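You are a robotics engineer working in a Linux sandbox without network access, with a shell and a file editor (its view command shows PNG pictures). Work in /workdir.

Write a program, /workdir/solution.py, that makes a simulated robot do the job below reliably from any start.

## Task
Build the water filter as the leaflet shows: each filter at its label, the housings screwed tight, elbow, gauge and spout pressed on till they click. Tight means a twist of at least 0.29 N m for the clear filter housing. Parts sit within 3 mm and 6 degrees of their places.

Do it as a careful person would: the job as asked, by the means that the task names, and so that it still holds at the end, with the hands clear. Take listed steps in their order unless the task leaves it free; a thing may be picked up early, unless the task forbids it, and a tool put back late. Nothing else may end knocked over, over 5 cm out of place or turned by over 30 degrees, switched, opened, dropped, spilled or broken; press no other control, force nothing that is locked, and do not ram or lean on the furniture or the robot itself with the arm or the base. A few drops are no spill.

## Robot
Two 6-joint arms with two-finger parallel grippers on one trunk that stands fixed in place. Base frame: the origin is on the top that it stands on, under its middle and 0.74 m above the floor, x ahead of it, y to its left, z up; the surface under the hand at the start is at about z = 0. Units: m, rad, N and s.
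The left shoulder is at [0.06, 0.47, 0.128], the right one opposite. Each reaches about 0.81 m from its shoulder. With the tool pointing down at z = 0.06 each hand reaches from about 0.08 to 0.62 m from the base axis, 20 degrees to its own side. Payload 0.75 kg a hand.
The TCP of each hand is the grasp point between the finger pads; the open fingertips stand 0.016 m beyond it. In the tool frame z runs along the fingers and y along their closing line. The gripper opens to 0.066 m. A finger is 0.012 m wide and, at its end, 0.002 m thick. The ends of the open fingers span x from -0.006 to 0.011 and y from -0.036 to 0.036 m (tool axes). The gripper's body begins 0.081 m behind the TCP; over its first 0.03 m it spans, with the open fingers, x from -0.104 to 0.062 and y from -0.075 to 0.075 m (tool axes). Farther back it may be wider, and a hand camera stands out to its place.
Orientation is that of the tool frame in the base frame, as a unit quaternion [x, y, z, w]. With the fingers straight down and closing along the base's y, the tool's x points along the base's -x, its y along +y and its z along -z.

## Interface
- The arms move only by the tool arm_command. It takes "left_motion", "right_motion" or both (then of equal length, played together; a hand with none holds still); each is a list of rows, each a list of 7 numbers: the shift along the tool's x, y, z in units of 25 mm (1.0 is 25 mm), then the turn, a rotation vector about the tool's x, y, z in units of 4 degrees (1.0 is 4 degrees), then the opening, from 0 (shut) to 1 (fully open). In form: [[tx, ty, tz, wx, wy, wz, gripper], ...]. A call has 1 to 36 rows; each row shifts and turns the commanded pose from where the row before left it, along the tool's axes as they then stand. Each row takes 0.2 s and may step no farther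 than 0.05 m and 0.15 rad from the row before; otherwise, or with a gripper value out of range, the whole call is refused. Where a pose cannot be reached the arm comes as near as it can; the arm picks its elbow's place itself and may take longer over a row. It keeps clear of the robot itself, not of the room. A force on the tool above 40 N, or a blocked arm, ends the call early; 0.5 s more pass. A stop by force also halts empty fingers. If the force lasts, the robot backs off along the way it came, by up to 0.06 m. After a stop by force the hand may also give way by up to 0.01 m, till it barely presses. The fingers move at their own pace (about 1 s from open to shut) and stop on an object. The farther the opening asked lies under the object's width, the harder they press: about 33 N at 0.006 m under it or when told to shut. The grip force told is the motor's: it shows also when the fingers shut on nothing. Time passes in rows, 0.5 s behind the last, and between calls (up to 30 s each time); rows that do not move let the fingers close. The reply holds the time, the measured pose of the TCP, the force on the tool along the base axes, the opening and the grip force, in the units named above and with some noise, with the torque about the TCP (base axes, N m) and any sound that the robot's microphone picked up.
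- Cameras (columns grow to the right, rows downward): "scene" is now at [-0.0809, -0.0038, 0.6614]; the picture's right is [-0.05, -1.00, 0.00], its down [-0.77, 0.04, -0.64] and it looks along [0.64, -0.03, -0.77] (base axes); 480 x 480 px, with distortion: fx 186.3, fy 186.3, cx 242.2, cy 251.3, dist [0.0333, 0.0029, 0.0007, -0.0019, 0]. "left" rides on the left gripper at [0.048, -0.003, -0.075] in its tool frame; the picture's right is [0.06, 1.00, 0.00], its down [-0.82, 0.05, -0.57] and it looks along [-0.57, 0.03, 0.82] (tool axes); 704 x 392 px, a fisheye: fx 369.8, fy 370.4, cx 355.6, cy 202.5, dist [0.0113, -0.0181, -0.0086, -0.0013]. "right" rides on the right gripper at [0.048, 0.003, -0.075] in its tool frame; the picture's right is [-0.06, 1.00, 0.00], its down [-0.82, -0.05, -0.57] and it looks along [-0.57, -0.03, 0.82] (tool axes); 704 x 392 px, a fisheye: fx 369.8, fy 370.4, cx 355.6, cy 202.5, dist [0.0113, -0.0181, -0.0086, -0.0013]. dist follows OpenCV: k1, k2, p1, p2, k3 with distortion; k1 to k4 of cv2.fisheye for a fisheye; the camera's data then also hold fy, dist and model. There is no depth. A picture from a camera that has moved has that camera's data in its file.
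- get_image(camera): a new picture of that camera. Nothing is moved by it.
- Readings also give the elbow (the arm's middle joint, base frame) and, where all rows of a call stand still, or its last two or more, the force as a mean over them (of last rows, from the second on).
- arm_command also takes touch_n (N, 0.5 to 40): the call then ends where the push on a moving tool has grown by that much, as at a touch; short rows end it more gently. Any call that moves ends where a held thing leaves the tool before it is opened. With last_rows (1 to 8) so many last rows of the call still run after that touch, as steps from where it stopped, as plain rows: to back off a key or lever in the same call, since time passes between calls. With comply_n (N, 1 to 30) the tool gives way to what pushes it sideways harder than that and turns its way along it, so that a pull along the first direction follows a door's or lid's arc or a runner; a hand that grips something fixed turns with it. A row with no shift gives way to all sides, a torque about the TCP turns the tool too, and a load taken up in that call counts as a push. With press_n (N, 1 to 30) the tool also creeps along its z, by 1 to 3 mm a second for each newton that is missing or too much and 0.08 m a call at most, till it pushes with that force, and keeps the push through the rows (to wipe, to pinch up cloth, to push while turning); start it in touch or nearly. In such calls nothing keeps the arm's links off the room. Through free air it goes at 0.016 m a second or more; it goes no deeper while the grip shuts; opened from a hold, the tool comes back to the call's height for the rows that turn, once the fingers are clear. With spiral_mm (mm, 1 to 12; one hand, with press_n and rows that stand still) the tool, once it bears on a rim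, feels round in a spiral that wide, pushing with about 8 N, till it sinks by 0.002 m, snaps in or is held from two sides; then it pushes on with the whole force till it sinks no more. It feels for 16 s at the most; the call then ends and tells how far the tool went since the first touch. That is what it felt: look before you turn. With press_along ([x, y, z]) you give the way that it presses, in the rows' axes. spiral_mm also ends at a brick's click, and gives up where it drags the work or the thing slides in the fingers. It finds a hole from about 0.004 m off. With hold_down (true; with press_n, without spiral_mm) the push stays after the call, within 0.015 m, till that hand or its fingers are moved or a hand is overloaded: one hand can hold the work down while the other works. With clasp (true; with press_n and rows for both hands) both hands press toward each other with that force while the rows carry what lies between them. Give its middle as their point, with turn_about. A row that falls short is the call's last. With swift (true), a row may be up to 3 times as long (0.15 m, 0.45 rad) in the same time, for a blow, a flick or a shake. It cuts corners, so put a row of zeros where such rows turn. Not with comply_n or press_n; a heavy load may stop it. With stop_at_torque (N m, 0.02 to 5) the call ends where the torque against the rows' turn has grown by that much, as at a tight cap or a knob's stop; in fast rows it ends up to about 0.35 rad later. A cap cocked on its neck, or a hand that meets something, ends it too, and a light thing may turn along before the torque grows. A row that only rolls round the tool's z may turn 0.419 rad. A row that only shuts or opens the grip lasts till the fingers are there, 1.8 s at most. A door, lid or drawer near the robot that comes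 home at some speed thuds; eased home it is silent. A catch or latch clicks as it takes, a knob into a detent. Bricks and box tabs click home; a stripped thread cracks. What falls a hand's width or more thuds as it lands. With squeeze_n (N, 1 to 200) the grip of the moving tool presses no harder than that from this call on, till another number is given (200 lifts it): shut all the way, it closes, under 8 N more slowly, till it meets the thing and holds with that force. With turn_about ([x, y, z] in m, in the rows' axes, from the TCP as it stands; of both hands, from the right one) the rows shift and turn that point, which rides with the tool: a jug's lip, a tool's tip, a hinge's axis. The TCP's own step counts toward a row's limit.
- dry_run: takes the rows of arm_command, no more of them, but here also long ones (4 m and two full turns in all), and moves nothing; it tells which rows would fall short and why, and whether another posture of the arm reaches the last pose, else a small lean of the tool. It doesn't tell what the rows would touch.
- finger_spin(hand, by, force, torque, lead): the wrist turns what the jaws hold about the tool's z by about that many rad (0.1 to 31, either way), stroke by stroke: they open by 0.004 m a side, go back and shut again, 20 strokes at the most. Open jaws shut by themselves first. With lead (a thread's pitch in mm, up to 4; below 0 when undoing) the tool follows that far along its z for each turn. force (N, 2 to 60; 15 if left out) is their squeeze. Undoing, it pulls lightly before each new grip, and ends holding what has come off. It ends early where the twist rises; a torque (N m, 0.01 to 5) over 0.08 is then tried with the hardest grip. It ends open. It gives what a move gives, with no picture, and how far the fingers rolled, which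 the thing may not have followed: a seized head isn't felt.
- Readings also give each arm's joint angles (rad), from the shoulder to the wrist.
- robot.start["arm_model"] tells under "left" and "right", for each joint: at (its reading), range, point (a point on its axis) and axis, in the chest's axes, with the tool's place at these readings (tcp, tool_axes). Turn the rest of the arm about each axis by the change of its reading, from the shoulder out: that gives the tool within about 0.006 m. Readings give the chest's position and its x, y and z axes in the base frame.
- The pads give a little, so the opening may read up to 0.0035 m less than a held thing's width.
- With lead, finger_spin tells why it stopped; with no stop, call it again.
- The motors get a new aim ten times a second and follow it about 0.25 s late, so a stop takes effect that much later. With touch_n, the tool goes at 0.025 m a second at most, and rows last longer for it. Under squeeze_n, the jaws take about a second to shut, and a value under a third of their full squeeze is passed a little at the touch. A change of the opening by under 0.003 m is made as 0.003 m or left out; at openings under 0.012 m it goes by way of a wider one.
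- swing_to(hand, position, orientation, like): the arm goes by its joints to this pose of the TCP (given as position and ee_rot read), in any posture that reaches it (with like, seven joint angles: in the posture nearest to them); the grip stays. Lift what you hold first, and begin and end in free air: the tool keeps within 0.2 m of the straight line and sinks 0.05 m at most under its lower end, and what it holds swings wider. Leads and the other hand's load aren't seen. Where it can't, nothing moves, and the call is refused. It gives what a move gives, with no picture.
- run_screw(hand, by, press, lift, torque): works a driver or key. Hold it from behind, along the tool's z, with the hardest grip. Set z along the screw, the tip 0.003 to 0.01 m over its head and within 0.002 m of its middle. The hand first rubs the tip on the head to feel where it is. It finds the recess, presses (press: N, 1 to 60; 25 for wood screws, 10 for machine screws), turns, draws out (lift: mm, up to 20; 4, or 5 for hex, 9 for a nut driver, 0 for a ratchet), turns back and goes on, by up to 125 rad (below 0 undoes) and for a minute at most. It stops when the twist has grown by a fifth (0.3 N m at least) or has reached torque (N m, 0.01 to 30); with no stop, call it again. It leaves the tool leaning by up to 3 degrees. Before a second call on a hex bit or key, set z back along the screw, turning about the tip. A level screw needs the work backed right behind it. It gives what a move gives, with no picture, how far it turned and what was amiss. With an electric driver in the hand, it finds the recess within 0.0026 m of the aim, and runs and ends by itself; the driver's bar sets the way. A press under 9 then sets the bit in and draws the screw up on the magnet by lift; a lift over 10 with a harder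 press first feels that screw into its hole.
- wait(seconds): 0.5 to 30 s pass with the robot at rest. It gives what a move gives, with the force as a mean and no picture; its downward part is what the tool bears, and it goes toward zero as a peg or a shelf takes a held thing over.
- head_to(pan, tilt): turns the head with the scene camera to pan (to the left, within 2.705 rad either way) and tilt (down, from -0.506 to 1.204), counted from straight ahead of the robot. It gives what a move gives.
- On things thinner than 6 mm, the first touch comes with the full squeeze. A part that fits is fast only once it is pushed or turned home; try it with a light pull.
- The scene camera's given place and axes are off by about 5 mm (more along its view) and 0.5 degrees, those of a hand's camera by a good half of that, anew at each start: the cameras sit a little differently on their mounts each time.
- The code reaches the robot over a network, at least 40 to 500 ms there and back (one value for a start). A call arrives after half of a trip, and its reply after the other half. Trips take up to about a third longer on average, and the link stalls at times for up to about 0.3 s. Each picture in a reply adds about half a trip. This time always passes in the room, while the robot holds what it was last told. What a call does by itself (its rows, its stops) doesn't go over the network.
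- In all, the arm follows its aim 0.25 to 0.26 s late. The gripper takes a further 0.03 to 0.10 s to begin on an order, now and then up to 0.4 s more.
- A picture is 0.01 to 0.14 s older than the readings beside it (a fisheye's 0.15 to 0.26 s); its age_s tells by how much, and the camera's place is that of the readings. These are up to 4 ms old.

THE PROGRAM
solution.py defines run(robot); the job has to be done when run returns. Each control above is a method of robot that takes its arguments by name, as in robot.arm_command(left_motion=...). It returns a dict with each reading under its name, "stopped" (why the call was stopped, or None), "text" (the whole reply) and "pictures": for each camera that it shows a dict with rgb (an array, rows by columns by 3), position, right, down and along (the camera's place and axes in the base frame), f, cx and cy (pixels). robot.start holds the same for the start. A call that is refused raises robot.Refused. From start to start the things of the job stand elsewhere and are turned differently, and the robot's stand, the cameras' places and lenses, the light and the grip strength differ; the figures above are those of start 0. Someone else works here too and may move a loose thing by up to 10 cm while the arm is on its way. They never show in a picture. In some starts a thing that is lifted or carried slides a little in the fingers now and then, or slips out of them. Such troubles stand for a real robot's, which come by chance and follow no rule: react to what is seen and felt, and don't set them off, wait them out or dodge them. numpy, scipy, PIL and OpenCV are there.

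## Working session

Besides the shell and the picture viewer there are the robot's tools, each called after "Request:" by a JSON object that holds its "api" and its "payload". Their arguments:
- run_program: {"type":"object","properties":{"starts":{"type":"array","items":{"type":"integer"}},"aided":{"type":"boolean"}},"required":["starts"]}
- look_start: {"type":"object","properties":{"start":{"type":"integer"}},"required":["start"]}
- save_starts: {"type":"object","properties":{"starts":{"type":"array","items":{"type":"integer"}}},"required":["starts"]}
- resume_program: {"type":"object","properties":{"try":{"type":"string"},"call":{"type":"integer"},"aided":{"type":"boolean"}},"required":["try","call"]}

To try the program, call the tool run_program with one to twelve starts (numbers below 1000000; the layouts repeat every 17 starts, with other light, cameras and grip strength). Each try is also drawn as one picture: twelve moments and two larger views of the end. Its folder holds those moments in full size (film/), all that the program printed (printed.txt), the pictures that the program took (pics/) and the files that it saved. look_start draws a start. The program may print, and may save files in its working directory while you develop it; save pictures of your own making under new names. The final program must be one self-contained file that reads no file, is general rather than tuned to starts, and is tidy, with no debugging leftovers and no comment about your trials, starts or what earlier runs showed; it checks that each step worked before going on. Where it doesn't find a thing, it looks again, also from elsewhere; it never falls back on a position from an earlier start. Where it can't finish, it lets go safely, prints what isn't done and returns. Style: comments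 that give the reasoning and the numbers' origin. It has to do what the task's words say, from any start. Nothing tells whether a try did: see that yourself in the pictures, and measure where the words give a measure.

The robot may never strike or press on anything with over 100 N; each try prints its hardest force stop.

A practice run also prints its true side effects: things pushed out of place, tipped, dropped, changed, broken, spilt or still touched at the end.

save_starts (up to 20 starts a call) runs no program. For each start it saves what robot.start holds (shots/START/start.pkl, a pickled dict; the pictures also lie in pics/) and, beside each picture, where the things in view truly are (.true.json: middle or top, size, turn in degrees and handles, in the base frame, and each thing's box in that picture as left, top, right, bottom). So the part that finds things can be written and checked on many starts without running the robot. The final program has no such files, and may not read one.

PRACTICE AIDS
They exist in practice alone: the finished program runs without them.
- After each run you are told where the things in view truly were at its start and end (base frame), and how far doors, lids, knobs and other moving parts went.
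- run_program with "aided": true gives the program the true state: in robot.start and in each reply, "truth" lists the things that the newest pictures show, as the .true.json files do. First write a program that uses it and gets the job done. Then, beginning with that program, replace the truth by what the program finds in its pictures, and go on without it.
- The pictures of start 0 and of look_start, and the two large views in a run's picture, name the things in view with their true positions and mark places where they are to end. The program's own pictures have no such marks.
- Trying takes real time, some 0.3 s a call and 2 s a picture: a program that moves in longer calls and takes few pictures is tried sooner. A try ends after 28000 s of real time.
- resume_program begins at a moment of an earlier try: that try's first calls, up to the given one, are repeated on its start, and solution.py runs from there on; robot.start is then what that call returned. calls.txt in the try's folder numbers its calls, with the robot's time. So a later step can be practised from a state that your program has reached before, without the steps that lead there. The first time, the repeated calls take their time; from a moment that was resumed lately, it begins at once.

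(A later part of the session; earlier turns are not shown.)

```bash
cd /workdir && cat src/25_vision.py
```

```text
# ------------------------------------------------------------------ vision
# Things are found by laying their outlines over the pictures: score() tries many poses
# roughly, fit() draws one of them onto the edges to a fraction of a pixel.

class View:
    """A picture, with the true pose of its camera."""

    def __init__(self, picture, pose, fingers=()):
        self.pose = pose
        self.focal = np.float32([picture["f"], picture["fy"]])
        self.centre = np.float32([picture["cx"], picture["cy"]])
        self.dist, self.fisheye = np.float32(picture["dist"]), picture["model"] == "fisheye"
        # The offset keeps the grain of nearly black pixels from counting as contrast.
        self.colour = cv2.GaussianBlur(picture["rgb"].astype(np.float32), (0, 0), 0.7) + 12
        self.log = np.log(self.colour)
        self.clear = np.zeros(self.colour.shape[:2], np.uint8)
        self.clear[1:-1, 1:-1] = 1
        self.clear = cv2.erode(self.without(fingers).clear, np.ones((5, 5), np.uint8))
        self.screens = []                              # solids of the other arm at that time

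    def without(self, hulls):
        """This view, less what lies behind these sets of points."""
        view = copy.copy(self)
        view.clear = self.clear.copy()
        for points in hulls:
            cv2.fillConvexPoly(view.clear, cv2.convexHull(self.project(points).astype(np.int32)), 0)
        return view

    def at(self, pose):
        view = copy.copy(self)
        view.pose = pose
        return view

    def project(self, points):
        return self.pixels(*np.moveaxis((points - self.pose[:3, 3]) @ self.pose[:3, :3], -1, 0))

    def pixels(self, x, y, z):
        k = self.dist
        if self.fisheye:
            off = np.sqrt(x * x + y * y) + 1e-9
            angle = np.arctan2(off, z)
            s = np.minimum(angle, 1.2) ** 2
            gain = angle * (1 + s * (k[0] + s * (k[1] + s * (k[2] + s * k[3])))) / off
            x, y = x * gain, y * gain
        else:
            x, y = np.clip([x, y] / np.maximum(z, 1e-3), -3, 3)
            s = x * x + y * y
            gain = 1 + s * (k[0] + s * (k[1] + s * k[4]))
            x, y = (x * gain + 2 * k[2] * x * y + k[3] * (s + 2 * x * x),
                    y * gain + 2 * k[3] * x * y + k[2] * (s + 2 * y * y))
        return np.stack([x * self.focal[0] + self.centre[0], y * self.focal[1] + self.centre[1]], -1)


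def sample(image, pixels):
    return cv2.remap(image, np.float32(pixels), None, cv2.INTER_LINEAR, None, cv2.BORDER_REPLICATE)


def outline(edges, poses):
    """For a thing at these poses in a camera's frame: the outline's points, its outward normals,
    its tangents (each coordinate x poses x samples), and which samples are outline at all."""
    edges, poses = np.float32(edges), np.float32(poses)
    turned = np.moveaxis(poses[:, :3, :3], 1, 0)
    centre = turned @ edges[:, 0:3].T + poses[:, :3, 3].T[..., None]
    along, outward = turned @ edges[:, 3:6].T, turned @ edges[:, 6:9].T
    back = along * (centre * along).sum(0) - centre
    span = np.sqrt((back * back).sum(0)) + 1e-6
    back /= span
    side = along[[1, 2, 0]] * back[[2, 0, 1]] - along[[2, 0, 1]] * back[[1, 2, 0]]
    sine = np.minimum(edges[:, 9] / span, 1)
    normal = back * sine + side * np.copysign(np.sqrt(1 - sine ** 2), (side * outward).sum(0) + 1e-6)
    shows = ((normal * outward).sum(0) > edges[:, 10]) & (sine < 0.8)
    return centre + normal * edges[:, 9], normal, along, shows


def score(edges, poses, views, blur):
    """From -1 to 1: how well the contrasts across the outline, probed blur metres to either
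    side, are those expected. Contrast along an edge counts against it."""
    if len(poses) > 1000:
        return np.concatenate([score(edges, poses[k:k + 1000], views, blur)
                               for k in range(0, len(poses), 1000)])
    contrast, unsigned = np.float32(edges[:, 11:]), ~edges[:, 11:].any(1)
    total, count = 0, 0.15 * len(edges)
    for view in views:
        point, normal, along, shows = outline(edges, inverse(view.pose) @ poses)
        at = view.pixels(*point)
        out, on = view.pixels(*point + blur * normal) - at, view.pixels(*point + blur * along) - at
        step = sample(view.log, at - out) - sample(view.log, at + out)
        answer = np.einsum("psc,sc->ps", step, contrast)
        if unsigned.any():
            drift = sample(view.log, at - on) - sample(view.log, at + on)
            answer = np.where(unsigned, (np.abs(step) - np.abs(drift)) @ np.float32(LIGHT), answer)
        shows &= sample(view.clear, at) > 0
        total = total + (np.clip(answer / 0.25, -1, 1) * shows).sum(1)
        count = count + shows.sum(1)
    return total / count


def best_poses(edges, poses, views, blur, count=1):
    """The best few poses. Of very many, most are first weeded out with a part of the edges."""
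    if len(poses) > 1500:
        some = edges[np.linspace(0, len(edges) - 1, min(40, len(edges))).astype(int)]
        poses = poses[np.argsort(-score(some, poses, views, blur))[:600]]
    return poses[np.argsort(-score(edges, poses, views, blur))[:count]]


def distinct(poses, apart, count, point=(0, 0, 0)):
    """The first few poses that put a point so far from where all earlier ones put it."""
    chosen = []
    while len(poses) and len(chosen) < count:
        chosen.append(poses[0])
        places = apply(poses, [point])[:, 0]
        poses = poses[norm(places - places[0]) > apart]
    return chosen


def in_sight(points, eye, solids):
    """Which of the points no solid hides from the eye."""
    shares = np.r_[0.008, 0.014, 0.022, 0.035, np.arange(0.05, 0.9, 0.04)]
    rays = points[..., None, :] + (eye - points)[..., None, :] * shares[:, None]
    return distance(rays, solids, 0.0).min(-1) > -1 * MM


def visible_edges(thing, view, others):
    """The samples of the thing's outline that this view should show."""
    edges = thing.kind.edges
    point, normal, _, shows = outline(edges, (inverse(view.pose) @ thing.pose)[None])
    shows = shows[0] & (sample(view.clear, view.pixels(*point))[0] > 0)
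    screens = view.screens + [solid for other in others if other is not thing
                              for solid in other.solids(opaque=True)]
    if not thing.kind.round:
        screens = screens + thing.solids(opaque=True)
    beside = apply(view.pose, (point + 1.2 * MM * normal)[:, 0, shows].T)
    return edges[shows][in_sight(beside, view.pose[:3, 3], screens)]


def find_edges(edges, pose, view, reach):
    """Look up to reach pixels across the outline for the picture's edge. Gives the outline's
    points and normals, its pixels per metre, the edge's offset in pixels, and where one is."""
    point, normal, along, _ = outline(edges, (inverse(view.pose) @ pose)[None])
    at = view.pixels(*point)[0]
    out = (view.pixels(*point + MM * normal)[0] - at) / MM
    on = unit(view.pixels(*point + MM * along)[0] - at)[:, None]
    steps = np.arange(-reach - 2, reach + 2.1, 0.5)
    line = at[:, None] + unit(out)[:, None] * steps[:, None]
    colour = sum(sample(view.colour, line + k * on) for k in (-1.2, 0, 1.2)) / 3
    slope = norm(colour[:, 5:-3] - colour[:, 3:-5])
    agrees = np.einsum("psc,pc->ps", np.log(colour[:, 1:-7] / colour[:, 7:-1]), edges[:, 11:])
    agrees[~edges[:, 11:].any(1)] = 1
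    before, here, after = slope[:, :-2], slope[:, 1:-1], slope[:, 2:]
    steps = steps[5:-5]
    merit = (((here >= before) & (here > after) & (here > 4)) * np.sqrt(here)
             * np.clip(0.5 + agrees[:, 1:-1] / 0.15, 0.25, 1) / (1 + (steps / reach) ** 2))
    best = np.arange(len(edges)), merit.argmax(1)
    bend = np.minimum(before[best] - 2 * here[best] + after[best], -1e-6)
    offset = steps[best[1]] + 0.25 * np.clip((before[best] - after[best]) / bend, -1, 1)
    return (apply(view.pose, point[:, 0].T), normal[:, 0].T @ view.pose[:3, :3].T, norm(out),
            offset, merit[best] > 0)


def spread(across, height, lean, yaw):
    """How far a pose may be off (mm and degrees), as standard deviations in the base's axes."""
    return np.array([across * MM, across * MM, height * MM, lean * DEG, lean * DEG, yaw * DEG])


def nudge(pose, change):
    """Shift a pose, and turn it about its own origin, along the base's axes."""
    change = np.asarray(change)
    moved = shift(*np.moveaxis(pose[:3, 3] + change[..., :3], -1, 0))
    moved[..., :3, :3] = Rotation.from_rotvec(change[..., 3:]).as_matrix() @ pose[:3, :3]
    return moved


def difference(pose, start):
    """The nudge that takes start to pose."""
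    return np.r_[(pose - start)[:3, 3], to_vector(pose @ inverse(start))[3:]]


def nearest(poses, pose, loose):
    return min(poses, key=lambda other: norm(difference(pose, other) / loose), default=pose)


SCATTER = np.random.default_rng(0).normal(size=(360, 6))


def home_in(edges, pose, views, loose, blurs):
    """A better pose within about loose of this one. Round by round, the best poses are
    scattered less widely and scored more sharply."""
    middle, poses = shift(*edges[:, :3].mean(0)), pose[None]
    for blur in blurs:
        changes = np.array_split(SCATTER * loose * (blur / blurs[0]) ** 1.5, len(poses))
        poses = np.concatenate([poses] + [nudge(pose @ middle, change) @ inverse(middle)
                                          for pose, change in zip(poses, changes)])
        poses = best_poses(edges, poses, views, blur * MM, 5)
    return poses[0]


def best_turn(kind, pose, views):
    """The turn about its own axis in which a thing that isn't round matches best."""
    turns = pose @ turn("z", np.arange(0, 360, 3) * DEG)
    return best_poses(kind.edges[len(kind.core):], turns, views, (3 if kind is SPOUT else 1.5) * MM)[0]


# share: how much of the visible outline lies on an edge; evidence: how many samples do, less half
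# of all (clutter gives up to that); covariance: of the pose; cameras: their poses after the fit.
Fit = collections.namedtuple("Fit", "share evidence covariance cameras")


def fit(subjects, views, others, reaches, eye=spread(1, 0.5, 0.1, 0.1)):
    """Move things onto their edges. subjects: (thing, expected pose, how far it may be off).
    The first camera is taken as right; the others may be off by eye. Gives the first thing's Fit."""
    things, expected, loose = zip(*subjects)
    views = [view.at(view.pose) for view in views]
    bodies = [*things, *views]
    stiffness = np.concatenate([*loose, eye / 1000] + [eye] * (len(views) - 1)) ** -2.0
    moved = np.concatenate([difference(thing.pose, pose) for thing, pose in zip(things, expected)]
                           + [np.zeros(6)] * len(views))
    sights = [(t, v, visible_edges(thing, view, others))
              for t, thing in enumerate(things) for v, view in enumerate(views, len(things))]
    sights = [sight for sight in sights if len(sight[2])]
    count = sum(len(edges) for t, _, edges in sights if t == 0)
    if not count:
        return Fit(0.0, 0.0, np.diag(loose[0] ** 2), [view.pose for view in views])
    for reach in reaches:
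        blocks = []
        for t, v, edges in sights:
            point, normal, scale, offset, found = find_edges(edges, bodies[t].pose, bodies[v], reach)
            block = np.zeros((len(edges), len(moved)))
            for index, sign in ((t, 1), (v, -1)):
                lever = np.cross(point - bodies[index].pose[:3, 3], normal)
                block[:, 6 * index:6 * index + 6] = sign * scale[:, None] * np.c_[normal, lever]
            blocks.append((block, offset, found))
        slopes, offset, found = (np.concatenate(column) for column in zip(*blocks))
        change = np.zeros(len(moved))
        for width in np.geomspace(reach, max(reach / 5, 0.7), 5):      # outliers fade out
            weight = found / (1 + ((offset - slopes @ change) / width) ** 2) ** 2
            firmness = slopes.T @ (slopes * weight[:, None]) + np.diag(stiffness)
            change = np.linalg.solve(firmness, slopes.T @ (weight * offset) - stiffness * moved)
        moved += change
        for body, step in zip(bodies, change.reshape(-1, 6)):
            body.pose = nudge(body.pose, step)
    on_edge = (found & (np.abs(offset - slopes @ change) < 1.2))[:count].sum()
    return Fit(on_edge / (count + 4), on_edge - count / 2, inverse(firmness)[:6, :6],
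               [view.pose for view in views])
```

```bash
cd /workdir && cat src/50_lookout.py
```

```text
# ------------------------------------------------------------------ finding things

# How large an arm's errors are likely to be (see Arm), from the robot's description.
LIKELY_ERRORS = np.array([20, 15, 15, 50, 40, 15, 8, 8, 3, 7, 7, 7, 4, 4, 4, 6, 6, 3]) / 1000
# Views of the base that between them move every joint: the point looked at along the base (m),
# span (m), elevation, azimuth from the shoulder's direction, and the camera's roll (degrees).
CALIBRATION_VIEWS = [(0, 0.30, 68, 0, 0), (0, 0.19, 78, 0, 120), (0.05, 0.18, 32, 50, 0),
                     (0, 0.18, 20, 0, 0), (-0.05, 0.18, 32, -50, 0), (0, 0.17, 78, 0, -120)]
# The base's sockets look alike: one may be taken for its neighbour, and the row for its reverse.
MIX_UPS = (shift(np.array([[0], [-0.09], [0.09]])) @ turn("z", [0, np.pi])).reshape(-1, 4, 4)
LEFT_OVER = spread(3, 2, 0.4, 0.6)                     # of the arms' errors, after the calibration


def span_of(half, step):
    return np.linspace(-half, half, 2 * int(round(half / step)) + 1)


def by_colour(colours):
    """The indices of the white, the black and the orange one among three colours."""
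    logs = np.log(colours)
    orange = np.argmax(logs[:, 0] - logs[:, 2])
    black, white = [k for k in np.argsort(logs.sum(1)) if k != orange]
    return white, black, orange


class Lookout(Room):
    """Finds the things, and keeps track of them."""

    def __init__(self, robot):
        super().__init__(robot)
        self.base, self.leaflet = Thing("base", BASE), Thing("leaflet", LEAFLET)
        self.trays = [Thing("left tray", LEFT_TRAY), Thing("right tray", RIGHT_TRAY)]
        self.rings, self.filters, self.housings = (
            [Thing(name, kind) for _ in SOCKETS]
            for name, kind in (("ring", RING), ("filter", FILTER), ("housing", HOUSING)))
        self.fittings = [Thing("elbow", ELBOW), Thing("gauge", GAUGE), Thing("spout", SPOUT)]
        self.things = [self.base, self.leaflet, *self.trays, *self.rings, *self.filters,
                       *self.housings, *self.fittings]
        self.mounted = set()                           # what has been put on the base
        self.astray = set()                            # what isn't where it was last seen
        self.labels = None                             # their colours

    def look(self, arm):
        picture = self.link.call("get_image", camera=arm.side)["pictures"][arm.side]
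        tool = arm.tool_at(arm.unchain(camera_pose(picture) @ inverse(arm.mount)))
        view = View(picture, tool @ arm.eye(),
                    [apply(tool, finger(side, arm.reading("finger_gap"))) for side in (1, -1)])
        view.screens = self.other(arm).solids()
        return view

    def best_fit(self, thing, guesses, loose, views, reaches, expected=()):
        """Fit from each guess, leave the thing at the best result and give that Fit. If poses are
        expected, a result needs the more evidence the farther it is from the nearest of them."""
        best = -np.inf
        for guess in guesses:
            thing.pose = guess
            prior = nearest(expected, guess, loose)
            result = fit([(thing, prior, loose)], views, self.things, reaches)
            merit = result.evidence - 4 * np.log1p(norm(difference(thing.pose, prior) / loose) ** 2 / 6)
            if merit > best:
                best, chosen = merit, (result, thing.pose)
        result, thing.pose = chosen
        return result

    # ---- the large things, and the arms' errors

    def overview(self):
        """Base, trays and leaflet, to about a centimetre, from the scene camera."""
        for arm in self.arms:
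            self.park(arm)
        picture = self.link.call("get_image", camera="scene")["pictures"]["scene"]
        views = [View(picture, camera_pose(picture))]
        spots = shift(*lattice(np.arange(0.1, 0.6, 0.006), span_of(0.4, 0.006)).T)
        sockets = best_poses(BASE.core, spots, views, 6 * MM, 20)
        choices = {self.base: (sockets[:, None] @ turn("z", span_of(np.pi, 0.09))).reshape(-1, 4, 4)}
        for thing, x, y in zip([*self.trays, self.leaflet], (0.35, 0.35, 0.6), (0.35, -0.35, 0)):
            grid = lattice(x + span_of(0.15, 0.01), y + span_of(0.2, 0.01), span_of(0.35, 0.07))
            choices[thing] = shift(*grid.T[:2]) @ turn("z", grid[:, 2])
        for thing, poses in choices.items():
            guesses = best_poses(thing.kind.edges, poses, views, 8 * MM, 3)
            if thing is self.base:
                guesses = (guesses[:, None] @ MIX_UPS).reshape(-1, 4, 4)
            share = self.best_fit(thing, guesses, spread(10, 0.01, 0.01, 3), views, (3, 2)).share
            SEEN("overview", thing, share)  #DEV
            if share < 0.3:
                thing.pose = None
                raise Trouble(f"the {thing.name} isn't in sight")
        self.unseen = [box((-125, 125), (-105, 105), (0, TALLEST), tray.pose) for tray in self.trays]

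    def calibrate(self):
        """Find both arms' errors from views of the base, whose shape is known."""
        sightings, colours, first = [], [], self.base.pose
        for arm, outward in zip(self.arms, (1, -1)):
            bearing = np.arctan2(*(self.base.place - arm.shoulder)[1::-1]) / DEG
            seen = 0
            for along, span, elevation, azimuth, roll in CALIBRATION_VIEWS:
                marks = apply(self.base.pose, [(along, 0, PIN * MM)])
                if self.face(arm, marks, span, elevation, bearing - outward * azimuth,
                             outward * roll, self.base):
                    view, guess = self.look(arm), self.base.pose
                    share, _, covariance, _ = self.find_base(view, (0.11, 0.04, 0.025)[min(seen, 2)])
                    SEEN("calibration", self.base, share)  #DEV
                    if share > 0.45:
                        seen += 1
                        covariance += np.diag(spread(0.3, 0.3, 0.08, 0.08) ** 2)   # the arm's play
                        sightings.append((arm, arm.q, inverse(view.pose) @ self.base.pose,
                                          np.linalg.cholesky(inverse(covariance)).T))
                        labels = apply(self.base.pose, np.c_[LABELS, [PLATE] * 3] * MM)
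                        colours.append(self.colours_at(labels, view))
                        self.explain(sightings, first)
                    else:
                        self.base.pose = guess
            if seen < 5:
                raise Trouble(f"the {arm.side} hand's camera didn't find the base")
            self.park(arm)
        self.labels = np.nanmedian(colours, 0)
        for thing in (*self.trays, self.leaflet):      # the scene camera misplaced these alike
            thing.pose = shift(*(self.base.pose - first)[:3, 3]) @ thing.pose
        SEEN("calibrated", self.base)  #DEV
        LOG("labels", self.labels.round().tolist())  #DEV

    def find_base(self, view, half):
        steps = span_of(half, 0.004)
        poses = nudge(self.base.pose, lattice(steps, steps, [0], [0], [0], span_of(0.09, 0.03)))
        guesses = distinct(best_poses(BASE.edges, poses, [view], 4 * MM, 600), half / 4, 5)
        self.best_fit(self.base, guesses, spread(10, 10, 3, 3), [view], (14, 10, 6))
        return self.best_fit(self.base, [self.base.pose], spread(10, 10, 3, 3), [view], (4, 3))

    def explain(self, sightings, first):
        """Set the arms' errors and the base's place so that all sightings agree."""
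        likely = np.r_[LIKELY_ERRORS, LIKELY_ERRORS, 0.015, 0.015, 0.03]

        def misfit(values):
            self.arms[0].errors, self.arms[1].errors, (x, y, yaw) = np.split(values * likely, [18, 36])
            self.base.pose = nudge(first, [x, y, 0, 0, 0, yaw])
            misses = [values]
            for arm, q, base, weight in sightings:
                misses.append(weight @ difference(arm.tool_at(q) @ arm.eye() @ base, self.base.pose))
            return np.concatenate(misses)

        values = np.zeros(len(likely))
        for _ in range(3):
            misses = misfit(values)
            slopes = np.transpose([misfit(step) - misses for step in values + 1e-4 * np.eye(39)]) / 1e-4
            values = values - np.linalg.lstsq(slopes, misses, rcond=None)[0]
        worst = np.abs(misfit(values)).max()
        LOG("  misfit %.1f" % worst, norm(misfit(values)[39:].reshape(-1, 6)).round(1))  #DEV
        if worst > 10:
            misfit(0 * values)
            raise Trouble("the views of the base disagree; it may have been moved")

    def colours_at(self, points, view):
        """NaN for points that are hidden."""
        pixels = view.project(points)[None]
        screens = view.screens + [solid for thing in self.things for solid in thing.solids()]
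        shown = (sample(view.clear, pixels)[0] > 0) & in_sight(points, view.pose[:3, 3], screens)
        return np.where(shown[:, None], sample(view.colour, pixels)[0], np.nan)

    # ---- the parts

    def views_round(self, arm, place, turned=0):
        """Three steep views of a place, so that nothing stays hidden behind a neighbour."""
        bearing = np.arctan2(*(place - arm.shoulder)[1::-1]) / DEG
        return [self.look(arm) for azimuth in np.sign(arm.shoulder[1]) * np.array([95, 0, -95])
                if self.face(arm, [[*place[:2], 0.03]], 0.32, 68, bearing + azimuth + turned)]

    def masked(self, views, thing):
        """The views, less what the tall parts in front of a thing hide."""
        return [view.without(skin([solid]) for other in self.filters + self.housings
                             if other is not thing for solid in other.solids(opaque=True))
                for view in views]

    def search(self, thing, views, place, half):
        """Look for a part round a place, where no other is known to be. Gives whether it's found,
        and then moves the cameras so that they agree on it."""
        kind, last, masked = thing.kind, thing.pose, self.masked(views, thing)
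        heights = [FLOOR / 2 * MM] + [RAILS * MM] * (kind is RING)
        spots = lattice(place[0] + span_of(half, 0.004), place[1] + span_of(half, 0.004), heights)
        for other in self.things:
            if other is not thing and other.pose is not None and other not in self.trays:
                spots = spots[norm(spots[:, :2] - other.place[:2]) > 0.028]
        poses, results = best_poses(kind.core, shift(*spots.T), masked, 3 * MM, 400), []
        if not kind.round:
            poses = (poses[:, None] @ AROUND).reshape(-1, 4, 4)
            poses = best_poses(kind.edges, poses, masked, 3 * MM, 600)
        for pose in distinct(poses, 0.015, 7):
            thing.pose = home_in(kind.core, pose, masked, spread(2, 1, kind.lean, 0), (2.5, 1.5))
            if not kind.round:
                thing.pose = home_in(kind.edges, best_turn(kind, thing.pose, masked), masked,
                                     spread(1, 1, kind.lean / 2, 4), (2.5, 1.5))
            share, _, _, cameras = fit([(thing, thing.pose, spread(3, 2, kind.lean, 4))], views,
                                       self.things, (4, 3, 2))
            contrast = score(kind.edges, thing.pose[None], map(View.at, masked, cameras), 1.5 * MM)[0]
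            results.append((share * contrast, thing.pose, cameras))
        merit, thing.pose, cameras = max(results, key=lambda result: result[0])
        SEEN("search", thing, merit)  #DEV
        if merit < 0.27:                               # a part gives 0.32 to 0.85, clutter under 0.25
            thing.pose = last
            return False
        views[:] = map(View.at, views, cameras)
        return True

    def find(self, arm, lot, place):
        """Find these parts round a place; those not seen are sought from elsewhere, more widely."""
        self.park(self.other(arm))
        seen = []
        for turned, half in ((0, 0.14), (35, 0.2), (-35, 0.26)):
            views = self.views_round(arm, place, turned)
            lot = [thing for thing in lot if not (views and self.search(thing, views, place, half))]
            seen += views
            if not lot:
                return seen
        raise Trouble(f"the {lot[0].name} wasn't found")

    def survey(self):
        """Find every part, tall ones first, and put the filters in the order of the labels."""
        for thing in self.things[4:]:
            thing.pose = None
        views = self.find(self.arms[1], self.filters + self.fittings[::-1], self.trays[1].place)
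        colours = [self.filter_colour(thing, views) for thing in self.filters]
        order = dict(zip(by_colour(self.labels), by_colour(colours)))
        self.filters = [self.filters[order[socket]] for socket in range(len(SOCKETS))]
        LOG("colours", np.round(colours).tolist(), order)  #DEV
        self.find(self.arms[0], self.housings + self.rings, self.trays[0].place)
        self.unseen = []

    def filter_colour(self, thing, views):
        """The colour of its wall, where that faces a camera."""
        colours = []
        for view in views:
            toward = view.pose[:2, 3] - thing.place[:2]
            if norm(toward) > 0.05:
                points = thing.place + lattice(*unit(toward)[:, None] * 19, range(30, 90, 10)) * MM
                colours += list(self.colours_at(points, view))
        if np.isnan(colours).all():
            raise Trouble("a filter's colour doesn't show")
        return np.nanmedian(colours, 0)

    # ---- close looks

    def register(self, views):
        """Put the base where the first view that shows it has it, and the others in line with that."""
        old, seen = self.base.pose, {}
        for view in views:
            edges = visible_edges(self.base, view, self.things)
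            if len(edges) > 20:
                guesses = old, home_in(edges, on_table(old), [view], LEFT_OVER, (3, 1.5))
                share = self.best_fit(self.base, guesses, LEFT_OVER, [view], (7, 4, 3), [on_table(old)]).share
                SEEN("    register %d" % len(edges), self.base, share)  #DEV
                if share > 0.45:
                    seen[view] = self.base.pose
                self.base.pose = old
        if not seen:
            self.astray.add(self.base)
            raise Trouble("the base isn't where it was")
        self.move_base(next(iter(seen.values())))
        return [view.at(self.base.pose @ inverse(seen.get(view, self.base.pose)) @ view.pose)
                for view in views]

    def move_base(self, pose):
        for thing in self.mounted - {arm.held for arm in self.arms}:
            thing.pose = pose @ self.on_base(thing)
        self.base.pose = pose

    def seat(self, spot, height):
        return self.base.pose @ shift(*np.r_[spot, height] * MM)

    def on_base(self, thing):
        return inverse(self.base.pose) @ thing.pose

    def inspect(self, thing, arm, loose, or_at=()):
        """Measure a part that is close before a hand's camera, within about loose of where it is
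        thought to be, or of one of these other poses. Over the base, that is measured along with
        it, so that the arms' errors drop out; there the other camera helps, if it looks that way."""
        views, below = [self.look(arm)], np.r_[thing.place[:2], PLATE * MM]
        over_base = distance(below, self.base.solids()) < 5 * MM
        if over_base:
            if self.other(arm).sees(below):
                views.append(self.look(self.other(arm)))
            views = self.register(views)
        expected = [thing.pose, *or_at]
        for loose in (loose, 2.5 * loose):
            guesses = [home_in(thing.kind.edges, pose, views, loose, (4, 2.5, 1.5)) for pose in expected]
            share = self.best_fit(thing, expected + guesses, loose, views, (7, 4, 3), expected).share
            if not thing.kind.round:
                guesses = thing.pose, best_turn(thing.kind, thing.pose, views)
                share = self.best_fit(thing, guesses, loose, views, (4, 3), expected).share
            if over_base and share > 0.3:
                old, prior = self.base.pose, nearest(expected, thing.pose, loose)
                share = fit([(thing, prior, loose), (self.base, on_table(old), LEFT_OVER)],
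                            views, self.things, (5, 3), LEFT_OVER).share
                found, base, self.base.pose = thing.pose, self.base.pose, old
                self.move_base(base)
                thing.pose = found
            SEEN("   inspect %d" % len(views), thing, share, self.base)  #DEV
            if share > 0.42:
                if arm.held is thing:
                    arm.hold = inverse(arm.tool) @ thing.pose
                return
        thing.pose = expected[0]
        self.astray.add(thing)
        raise Trouble(f"the {thing.name} isn't where it should be")
```

```bash
cd /workdir && cat src/55_hands.py src/60_job.py
```

```text
# ------------------------------------------------------------------ handling

BACK = shift(z=-45 * MM)                               # from a grip to where the hand looks at it
LIFT = 25 * MM                                         # frees a part of its rails, peg or pin
TIPS = (5.5 * MM, 0, TIP)                              # where the fingers' ends press
IN_HAND = spread(2, 2, 2, 3)                           # how a part may have settled in the grip


def cheapest(costs, what):
    costs = np.array(costs)
    if not np.isfinite(costs.min()):
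        raise Trouble(f"no way to {what}")
    return np.unravel_index(costs.argmin(), costs.shape)


class Hands(Lookout):
    """Gripping, carrying, turning and pressing. A grip is (index of Kind.grips, side)."""

    def holder(self, thing):
        return next((arm for arm in self.arms if arm.held is thing), None)

    # ---- choosing grips

    def tool_costs(self, arm, tools, gap, solids, rise=0.0):
        """What it costs to be at these poses, so far above them, and drawn back from them."""
        postures = [arm.joints_for(shift(z=z) @ tools) for z in {0.0, rise}]
        cost = np.max([self.effort(arm, q) for q in postures], 0)
        cost = self.crowd(cost, arm, postures, solids, gap)
        return self.crowd(cost, arm, [arm.joints_near(tools @ BACK)], solids, OPEN)

    def grip_costs(self, arm, thing, pose, rise=0.0, solids=()):
        """By grip and by turn about its axis, for the part at a pose."""
        solids = self.solids(thing) + list(solids)
        return np.array([self.tool_costs(arm, pose @ AROUND @ grip, gap, solids, rise)
                         for grip, gap in zip(thing.kind.grips, thing.kind.gaps)])

    def relay_spots(self, thing):
        """Where a part can change hands: on free table, or in the air if it can't stand."""
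        if thing.kind is SPOUT:
            return [shift(x, 0, 0.2) for x in (0.25, 0.35)]
        spots = lattice(np.arange(0.1, 0.5, 0.02), span_of(0.16, 0.02), [0.0])
        room = distance(spots + 0.02 * UP, self.solids(thing)[1:], 0.1)
        far = np.max([norm(spots - arm.shoulder * [1, 1, 0]) for arm in self.arms], 0)
        inside = np.any([(np.abs(apply(inverse(tray.pose), spots)) < [0.14, 0.11, 1]).all(1)
                         for tray in self.trays], 0)
        free = (room > 0.04) & ~inside
        return distinct(shift(*spots[free][np.argsort((far - room)[free])].T), 0.07, 3)

    def plan_carry(self, thing, seat, rise):
        """The first leg of a part's cheapest way to its seat: the arm, its grip, where it takes
        the part (None for the seat), and turned by how many steps. Costs are by grip, turn, side."""
        kind, holder = thing.kind, self.holder(thing)
        turned = (np.arange(24)[:, None] + kind.sides) % 24
        awkward = kind.awkward[:, None, None]
        # A fitting that is put on askew has to be turned on its nipple afterwards.
        askew = np.abs(wrap(np.arange(24) * AZIMUTH_STEP))[:, None] * 1.5 * (not kind.round)
        take, give, ways = {}, {}, []
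        for arm in self.arms:
            costs = np.full((len(kind.grips), 24), np.inf)
            if arm is holder:
                costs[arm.grip] = 0
            elif not holder:
                costs = self.grip_costs(arm, thing, thing.pose, LIFT)
            elif kind is SPOUT:
                costs = self.grip_costs(arm, thing, thing.pose, 0.0, holder.solids()) + 2
            take[arm] = costs[:, turned[:1]] + awkward
            give[arm] = self.grip_costs(arm, thing, seat, rise)[:, turned] + askew
            ways.append((take[arm] + give[arm], arm, None))
        if min(way[0].min() for way in ways) > 12:
            for spot in self.relay_spots(thing):
                there = {arm: self.grip_costs(arm, thing, spot, LIFT)[:, turned] for arm in self.arms}
                for first, second in itertools.product(self.arms, self.arms):
                    if first is not second or kind is not SPOUT:
                        onward = there[second] + awkward + give[second].min(1, keepdims=True)
                        ways.append((take[first] + there[first] + 6 + onward.min((0, 2))[:, None],
                                     first, spot))
        way, grip, steps, side = cheapest([way[0] for way in ways], f"carry the {thing.name}")
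        LOG(" plan", thing.name, ways[way][1].side, "grip", grip, kind.sides[side], "turn", steps, "" if way < 2 else "RELAY %s" % (ways[way][2][:3, 3] / MM), np.array([way[0].min() for way in ways]))  #DEV
        return ways[way][1], (grip, kind.sides[side]), ways[way][2], steps

    def plan_turn(self, thing, angle):
        """The arm and grip for turning a part where it stands, and how far one stroke goes."""
        kind, steps = thing.kind, round(abs(angle) / AZIMUTH_STEP)
        made = np.arange(min(steps, 23) + 1)
        runs = (kind.sides[:, None] + made * (1 if angle > 0 else -1)) % 24
        strokes, ways = np.r_[np.inf if steps else 1, steps / made[1:]], []
        for arm in self.arms:
            costs = self.grip_costs(arm, thing, thing.pose)[:, runs]
            q = arm.joints_near(thing.pose @ AROUND @ kind.grips[:, None])[:, runs]
            costs[..., 1:][np.abs(np.diff(q, axis=2)).max(-1) > 0.7] = np.inf     # a joint's end
            ways.append(np.maximum.accumulate(costs, 2) + 3 * kind.awkward[:, None, None]
                        + (0.5 if kind.round else 3) * strokes)
        arm, grip, side, made = cheapest(ways, f"turn the {thing.name}")
        stroke = angle if made == steps else np.copysign(made * AZIMUTH_STEP, angle)
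        LOG(" plan turn", thing.name, self.arms[arm].side, "grip", grip, kind.sides[side], "stroke %.0f of %.0f" % (stroke / DEG, angle / DEG), np.min(ways, (1, 2, 3)))  #DEV
        return self.arms[arm], (grip, kind.sides[side]), stroke

    # ---- taking hold and letting go

    def arrive(self, arm, thing, tools, place=None):
        """Go to the first of the poses that the hand is to take. The other hand keeps clear of
        them all; with a place on the base, it watches that from the side."""
        postures, other = arm.joints_near(np.array(tools)), self.other(arm)
        coming = [solid for q in postures for solid in arm.burdened(q)]

        def watch():
            tall = thing.kind is SPOUT and thing in self.mounted       # its neck tells its turn
            marks = np.r_[place[:2], 0] + lattice([-15, 15], [-15, 15], [SOCKET + 4] + [210] * tall) * MM
            self.face(other, marks, *((0.26, 50) if tall else (0.19, 32)), subject=thing, coming=coming)

        if place is not None:
            watch()
        if other.held is not thing:
            self.make_room(arm, postures)
        self.go(arm, postures[0])
        if place is not None and not other.sees(place):
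            watch()

    def come_to(self, arm, thing, tools):
        """Stop short of the first of these poses, and look at the part."""
        self.arrive(arm, thing, [*tools @ BACK, *tools],
                    thing.place if thing in self.mounted else None)
        self.inspect(thing, arm, spread(3, 2, thing.kind.lean, 4))

    def grasp(self, arm, thing, grip, stroke=0.0):
        """Take hold of a part, with room to turn it by stroke."""
        kind, (index, side) = thing.kind, grip
        on_part = AROUND[side] @ kind.grips[index]
        turns = turn("z", np.linspace(0, stroke, int(np.ceil(abs(stroke) / 0.6)) + 1))
        self.come_to(arm, thing, thing.pose @ turns @ on_part)
        tool = thing.pose @ on_part
        if kind.gaps[index] < OPEN:
            arm.jaws(kind.gaps[index])
        arm.line(shift(z=2 * MM) @ tool @ shift(z=-28 * MM))
        arm.line(shift(z=2 * MM) @ tool, 7 * MM)
        if arm.creep(tool) > 3 * MM:
            raise Trouble(f"the fingers met something on their way to the {thing.name}")
        gap = arm.jaws(0, squeeze_n=200)
        LOG("  gripped gap %.1f" % (gap / MM), arm.reading("gripper_force"), arm.reading("wrist_force"))  #DEV
        if abs(gap - kind.widths[index]) > 3 * MM:
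            raise Trouble(f"the fingers didn't close on the {thing.name}")
        giver = self.holder(thing)
        arm.held, arm.hold, arm.grip = thing, inverse(arm.tool) @ thing.pose, grip
        if giver:
            self.release(giver)

    @staticmethod
    def release(arm):
        """Open only as far as there is room, and draw back to where the camera sees the part."""
        if arm.held:
            gap, arm.held = arm.held.kind.gaps[arm.grip[0]], None
            arm.jaws(gap)
        arm.line(arm.tool @ BACK, 10 * MM)
        arm.jaws(OPEN)

    # ---- carrying

    def set_down(self, arm, pose):
        thing = arm.held
        self.arrive(arm, thing, [shift(z=LIFT) @ pose @ inverse(arm.hold), pose @ inverse(arm.hold)])
        self.inspect(thing, arm, IN_HAND)
        arm.creep(shift(z=6 * MM) @ pose @ inverse(arm.hold), across=2 * MM, height=2 * MM)
        arm.creep(shift(z=-2 * MM) @ pose @ inverse(arm.hold), across=4 * MM, step=3 * MM)
        self.release(arm)

    def deliver(self, thing, spot, stations, depth):
        """Take a part to a spot on the base and let it down to depth. It is lined up by sight at
        each of the stations, heights just over where it has to fit (all in mm). Gives the arm."""
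        def seat(height, steps=0):
            return self.seat(spot, height) @ AROUND[steps]

        hover = stations[0] + 10
        for _ in range(3):
            arm, grip, relay, steps = self.plan_carry(thing, seat(depth), (hover - depth) * MM)
            if arm.held is not thing:
                standing = not self.holder(thing)
                self.grasp(arm, thing, grip)
                if standing:
                    thing.stood = thing.pose
                    arm.line(shift(z=LIFT) @ arm.tool, 7 * MM)
            if relay is None:
                break
            if thing.kind is SPOUT:
                self.arrive(arm, thing, [relay @ AROUND[steps] @ inverse(arm.hold)])
            else:
                self.set_down(arm, relay @ AROUND[steps])
        else:
            raise Trouble(f"the {thing.name} didn't get within reach of its place")

        def tool(height):
            return seat(height, steps) @ inverse(arm.hold)

        self.arrive(arm, thing, [tool(hover), tool(depth), tool(depth) @ BACK], seat(PLATE)[:3, 3])
        self.inspect(thing, arm, IN_HAND)
        for station in stations:
            for _ in range(3):
                arm.creep(tool(station), arm.hold[:3, 3], across=0.6 * MM)
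                self.inspect(thing, arm, IN_HAND / 2)
                miss = thing.place - seat(station)[:3, 3]
                LOG("  station", station, "miss", miss / MM)  #DEV
                if norm(miss[:2]) < 1 * MM and abs(miss[2]) < 2 * MM:
                    break
            if arm.creep(tool(max(station - 9, depth)), arm.hold[:3, 3], 3 * MM, step=3 * MM) > 3 * MM:
                raise Trouble(f"the {thing.name} caught on an edge")
        if arm.creep(tool(depth), arm.hold[:3, 3], 3 * MM, step=5 * MM) > 3 * MM:
            raise Trouble(f"the {thing.name} didn't go down")
        self.mounted.add(thing)
        self.release(arm)
        return arm

    # ---- pressing

    def reach_over(self, thing, point, gap, costs=0):
        """Bring the fingertips, gap apart, to a point over a part (mm on the base).
        costs: by the hand's azimuth on the base. Gives the arm and the tool's pose."""
        touches = (shift(*np.multiply(point, MM)) @ AROUND
                   @ np.array([[pinch((0, 0, 0), 0, tilt, pad=TIPS)] for tilt in TILTS]))
        solids = self.solids(thing, self.base)
        arm, tilt, side = cheapest(
            [self.tool_costs(arm, self.base.pose @ touches, gap, solids, -15 * MM)
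             + TILTS[:, None] / 20 + costs for arm in self.arms], f"press on the {thing.name}")
        arm, touch = self.arms[arm], touches[tilt, side]
        LOG(" reach over", thing.name, arm.side, tilt, side)  #DEV
        self.come_to(arm, thing, (self.base.pose @ touch)[None])
        arm.jaws(gap)
        arm.line(shift(z=3 * MM) @ self.base.pose @ touch, 10 * MM)
        arm.creep(self.base.pose @ touch, TIPS, 0.8 * MM, 2 * MM)
        return arm

    def press(self, arm, point, give):
        """Bear down harder and harder till it clicks, or till the fingers have slid by give.
        Push fits take 24 N at most, and a reading of 40 N would stop the arm."""
        start = arm.tool
        for force in range(6, 32, 3):
            sunk = (start - arm.tool)[2, 3]
            if self.link.clicked or sunk > give or norm(arm.reading("wrist_force")) > 34:
                break
            arm.play([arm.bearing_down(arm.joints_near(shift(z=-sunk) @ start), point, force)], 2)
            LOG("    press", force, (arm.tool - start)[:3, 3] / MM, arm.reading("wrist_force"))  #DEV
        arm.play([arm.q])


# ------------------------------------------------------------------ the job

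PITCH = 3 * MM                                         # of the housings' thread
THREAD, HOME = 47, 38                                  # a housing's foot on the thread, and on its ring
TIGHT = 0.29                                           # N m, from the task
FRICTION = 0.08                                        # N m: the most that the wrist's own adds to that
TRIES = 5


class Job(Hands):
    """The leaflet's steps. Each goes on from how things stand, so it can be tried again."""

    def check(self, thing, spot, height):
        """A part has to sit within 3 mm and 6 degrees; the pictures tell it to about 0.5 mm."""
        pose = self.on_base(thing)
        off = max(norm(pose[:2, 3] / MM - spot), pose[2, 3] / MM - height)
        askew = max(lean_of(pose), 0 if thing.kind.round else abs(yaw_of(pose)))
        LOG("  check", thing.name, pose[:3, 3] / MM - [*spot, height], "askew %.1f" % (askew / DEG))  #DEV
        return off < 2.5 and askew < 5 * DEG

    def seat_ring(self, ring, spot):
        """The finger inside the ring can't pass the socket, so the ring is let go just over it.
        It mostly sticks on the way down, tilted; then the open fingers push it home."""
        somewhere = spread(2, 6, 10, 1)
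        if ring not in self.mounted:
            arm = self.deliver(ring, spot, [PIN + 3, SOCKET + 2], SOCKET + 2)
            ring.pose = self.seat(spot, PLATE + 7)
            self.inspect(ring, arm, somewhere)
        for _ in range(3):
            if self.check(ring, spot, PLATE):
                return
            pose = self.on_base(ring)
            if norm(pose[:2, 3] / MM - spot) > 8:
                self.mounted.discard(ring)
                raise Trouble("the ring missed its socket")
            across_slope = np.abs(AROUND[:, :3, 0] @ pose[:3, 2])
            arm = self.reach_over(ring, (*spot, SOCKET + 6), 50.5 * MM, 15 * across_slope)
            down = shift(z=(PLATE + 3) * MM - apply(inverse(self.base.pose) @ arm.tool, [TIPS])[0, 2])
            arm.creep(down @ arm.tool, TIPS, 2 * MM, step=6 * MM, firm=14)
            arm.line(shift(z=20 * MM) @ arm.tool, 7 * MM)
            self.release(arm)
            ring.pose = self.seat(spot, PLATE)
            self.inspect(ring, arm, somewhere)
        raise Trouble("the ring doesn't lie flat")

    def seat_filter(self, thing, spot):
        self.mounted.discard(thing)
        arm = self.deliver(thing, spot, [PIN + 4], SOCKET)
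        self.inspect(thing, arm, IN_HAND / 2)
        if not self.check(thing, spot, SOCKET):
            raise Trouble("the filter doesn't sit on its pin")

    def screw_on(self, housing, spot):
        """Three turns clockwise take a housing from the thread's start down to its ring."""
        if housing not in self.mounted:
            self.deliver(housing, spot, [SOCKET + 105, SOCKET + 4], THREAD)
        housing.pose = self.seat(spot, np.clip(self.on_base(housing)[2, 3] / MM, HOME, THREAD))
        arm, grip, stroke = self.plan_turn(housing, -6 * np.pi)
        self.grasp(arm, housing, grip, stroke)
        start, axis, turned, twist = arm.tool, housing.place, 0, 0
        drop = max(self.on_base(housing)[2, 3] - HOME * MM, 0)
        while True:
            # The stop comes 0.25 s late; with this squeeze the fingers slip before harm is done.
            path = [arm.bearing_down(q, axis, 6) for q in arm.arc(axis, stroke)]
            arm.play(path[:1], squeeze_n=20)
            stopped = arm.play(path, stop_at_torque=0.15)
            turned += abs(stroke)
            LOG("  stroke %.1f" % turned, (arm.tool - start)[:3, 3] / MM, arm.reading("wrist_force"), arm.reading("moment") * 100)  #DEV
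            if stopped:
                twist = self.wring(arm, axis)
            arm.play([arm.q])
            if stopped or turned > 10 * np.pi:
                break
            arm.jaws(OPEN)
            arm.follow(arm.arc(axis, -stroke)[1:])
            arm.creep(shift(z=-min(PITCH * turned / (2 * np.pi), drop)) @ start, height=2 * MM)
            arm.jaws(0, squeeze_n=20)
        self.release(arm)
        housing.pose = self.seat(spot, HOME)
        self.inspect(housing, arm, spread(1, 3, 1, 1))
        if not self.check(housing, spot, HOME):
            raise Trouble("the housing isn't down on its ring")
        if twist < TIGHT + FRICTION:
            raise Trouble("the housing isn't tight")
        self.base.kind.edges = np.vstack([self.base.kind.edges,          # in place of the socket that it hides
                                          put(shift(*np.r_[spot, HOME] * MM), COLLAR)])

    @staticmethod
    def wring(arm, axis):
        """Twist on with the full grip, by about 0.1 N m a step, to well over tight or till the
        fingers slip. Gives the most that was read."""
        arm.jaws(0, squeeze_n=200)
        twist = 0
        for q in [arm.arc(axis, -angle)[-1] for angle in np.arange(0.02, 0.2, 0.012)]:
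            arm.play([arm.bearing_down(q, axis, 4)], 2)
            moment = arm.reading("moment")
            twist = max(twist, min(abs(moment[2]), abs(moment @ arm.tool[:3, 2])))
            LOG("    wring", moment * 100, "%.2f" % twist)  #DEV
            if twist > TIGHT + 2.5 * FRICTION:
                break
        return twist

    def press_on(self, fitting, spot):
        """A fitting turns on its nipple until it has clicked, and not after. So it is pressed in
        the grip that has turned it right; if that slips, the shut fingers press on its top."""
        if fitting not in self.mounted:
            self.inspect(fitting, self.deliver(fitting, spot, [NIPPLE + 4], PLATE + 2), IN_HAND)
        for _ in range(6):
            arm, grip, stroke = self.plan_turn(fitting, -yaw_of(self.on_base(fitting)))
            self.grasp(arm, fitting, grip, stroke)
            for _ in range(4):
                if abs(stroke) > 1.5 * DEG and not self.link.clicked:
                    arm.follow(arm.arc(fitting.place, stroke)[1:], 2)
                self.inspect(fitting, arm, IN_HAND)
                stroke = -yaw_of(self.on_base(fitting))
                if not 1.5 * DEG < abs(stroke) < 10 * DEG:
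                    break
            if abs(stroke) < 3 * DEG:
                self.press(arm, fitting.place, (16 if fitting.kind is SPOUT else 5) * MM)
            self.release(arm)
            self.inspect(fitting, arm, IN_HAND)
            if (not self.link.clicked and fitting.kind is not SPOUT
                    and abs(yaw_of(self.on_base(fitting))) < 3.5 * DEG):
                arm = self.reach_over(fitting, (*spot, PLATE + fitting.kind.height / MM + 4), 0)
                self.press(arm, fitting.place, 12 * MM)
                self.release(arm)
                self.inspect(fitting, arm, IN_HAND)
            if self.link.clicked:
                self.check(fitting, spot, PLATE)  #DEV
                if abs(yaw_of(self.on_base(fitting))) < 6 * DEG:
                    return
                raise Trouble(f"the {fitting.name} has clicked, but doesn't look straight")
        raise Trouble(f"the {fitting.name} didn't click")

    def recover(self):
        """After a trouble: keep what is carried, let go of the rest, and find what is astray."""
        for arm in self.arms:
            thing = arm.held
            loose = thing and thing not in self.mounted
            if loose and abs(arm.reading("finger_gap") - thing.kind.widths[arm.grip[0]]) < 3 * MM:
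                self.astray.discard(thing)
                arm.line(shift(z=LIFT) @ arm.tool, 7 * MM)
            elif thing or arm.gap < OPEN:
                if loose:
                    self.astray.add(thing)
                arm.jaws(min(arm.reading("finger_gap") + 10 * MM, OPEN))
                self.release(arm)
        for thing in list(self.astray):
            if thing is not self.base and thing not in self.mounted:
                arm = min(self.arms, key=lambda arm: norm(arm.shoulder - thing.place))
                self.find(arm, [thing], thing.place)
            self.astray.discard(thing)

    def steps(self):
        yield "find base, trays and leaflet", self.overview, ()
        yield "calibrate the arms", self.calibrate, ()
        yield "find the parts", self.survey, ()
        for name, step, things in (("ring", self.seat_ring, self.rings),
                                   ("filter", self.seat_filter, self.filters),
                                   ("housing", self.screw_on, self.housings)):
            for number, (thing, spot) in enumerate(zip(things, SOCKETS), 1):
                yield f"{name} {number}", step, (thing, spot)
        for fitting, spot in zip(self.fittings, NIPPLES):
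            yield fitting.name, self.press_on, (fitting, spot)

    def attempt(self, name, step, arguments):
        self.link.clicked = False
        for arm in self.arms:
            arm.shunned = []
        for _ in range(TRIES):
            LOG("STEP", name, _)  #DEV
            try:
                self.recover()
                step(*arguments)
                return True
            except Trouble as trouble:
                print(f"{name}: {trouble}")
                LOG("TROUBLE", trouble)  #DEV
                for arm in self.arms:
                    arm.shunned.append(arm.goal)
        return False

    def withdraw(self):
        """Put back what is still held, and take the hands clear."""
        for arm in sorted(self.arms, key=lambda arm: not arm.held):
            try:
                if arm.held and arm.held not in self.mounted:
                    self.set_down(arm, arm.held.stood)
                elif arm.gap < OPEN:
                    self.release(arm)
                self.park(arm)
            except Trouble as trouble:
                print(f"withdrawing: {trouble}")


def run(robot):
    job = Job(robot)
    steps = job.steps()
    for step in steps:
        if not job.attempt(*step):
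            print("Not done:", ", ".join(name for name, _, _ in (step, *steps)))
            break
    else:
        print("The water filter is built.")
    job.withdraw()
```

```bash
cd /workdir && ls dev runs | head -120 && cat build.sh dev/t_all.py dev/mall.sh dev/ed.py dev/step.sh dev/ctx.sh
```

```text
dev:
a1.py
a2.py
a3.py
a4.py
a5.py
a6.py
b1.py
b2.py
b3.py
c1.py
c2.py
c3.py
c4.py
c5.py
c6.py
c7.py
cal.pkl
cals.py
crop.py
ctx.sh
devlib.py
dims.py
e1.py
e2.py
e3.py
e4.py
e5.py
e6.py
e7.py
e8.py
e9.py
ed.py
explib.py
f1.py
fit0.py
fit1.py
h1.py
h2.py
i1.py
i2.py
i3.py
j1.py
j2.py
kin.py
layouts.py
lib0.py
m.py
mall.sh
mock.py
mont.py
out.sh
p1.py
pre.py
pre2.py
pre3.py
replay.py
res0.pkl
res1.pkl
s1.py
step.sh
t_all.py
t_survey.py
v1.py
vis0.py

runs:
002_start13
003_start13
004_start13
005_start11
005_start15
005_start6
006_start11
007_start11
008_start11
009_start11
010_start11
011_start11
012_start11
013_start11
014_start11
015_start11
016_start11
017_start11
017_start15
017_start6
018_start0
018_start1
018_start10
018_start12
018_start14
018_start2
018_start3
018_start4
018_start5
018_start7
018_start8
018_start9
019_start0
019_start11
019_start3
019_start6
#!/bin/bash
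# build.sh dev [tail.py] | final
cd /workdir
if [ "$1" = final ]; then cat src/*.py | grep -v '#DEV' > ${2:-solution.py}
else cat src/*.py dev/devlib.py $2 > ${3:-solution.py}; fi
def run(robot):
    job=Job(DEVROBOT(robot));fails=0
    try:
        for k,step in enumerate(job.steps()):
            if not job.attempt(*step):
                LOG('FAILED',step[0]);fails+=1
                if k<3 or fails>1: break
                job.astray.clear();job.withdraw()
                if any(a.held for a in job.arms): break
            if k==1: LOG([a.errors*1000 for a in job.arms])
            DEVSTATE(job,step[0])
        job.withdraw();LOG('END',fails)
    except Exception: LOG(traceback.format_exc())
    finally: DEVSAVE()
#!/bin/bash
export OMP_NUM_THREADS=1 OPENBLAS_NUM_THREADS=1 TAIL=${TAIL:-/workdir/dev/t_all.py}
cd /workdir; printf '%s\n' "$@" | xargs -P2 -I{} sh -c 'python3 dev/m.py {} 2>&1 | uniq -c | sed "s,np.float64,," | cut -c7-140 > /tmp/m/r{}.txt'; for s in "$@"; do cat /tmp/m/r$s.txt; done
import glob
def sub(n,a,b):
    p=n if '/' in n else glob.glob(f'/workdir/src/{n}*')[0]
    s=open(p).read();assert s.count(a)==1,(p,s.count(a),a);open(p,'w').write(s.replace(a,b))
def between(n,a,b,new):
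    p=n if '/' in n else glob.glob(f'/workdir/src/{n}*')[0]
    s=open(p).read();i=s.index(a);j=s.index(b,i) if b else len(s);open(p,'w').write(s[:i]+new+s[j:])
#!/bin/bash
# step.sh run_start from to [exclude] [width]
sed -n "/$2/,/$3/p" /workdir/runs/${1%_*}_start${1#*_}/out.txt | grep -v "${4:-zzz}" | sed 's/  */ /g; s/\[ /[/g; s/ \]/]/g' | cut -c1-${5:-130}
#!/bin/bash
# ctx.sh file pattern before exclude
f=$1; [ -f "$f" ] || f=/tmp/m/$1/out.txt
grep -v "${4:-zzz}" $f | grep -m1 -B$3 -A${5:-0} "$2" | sed 's/  */ /g' | cut -c1-125; echo
```

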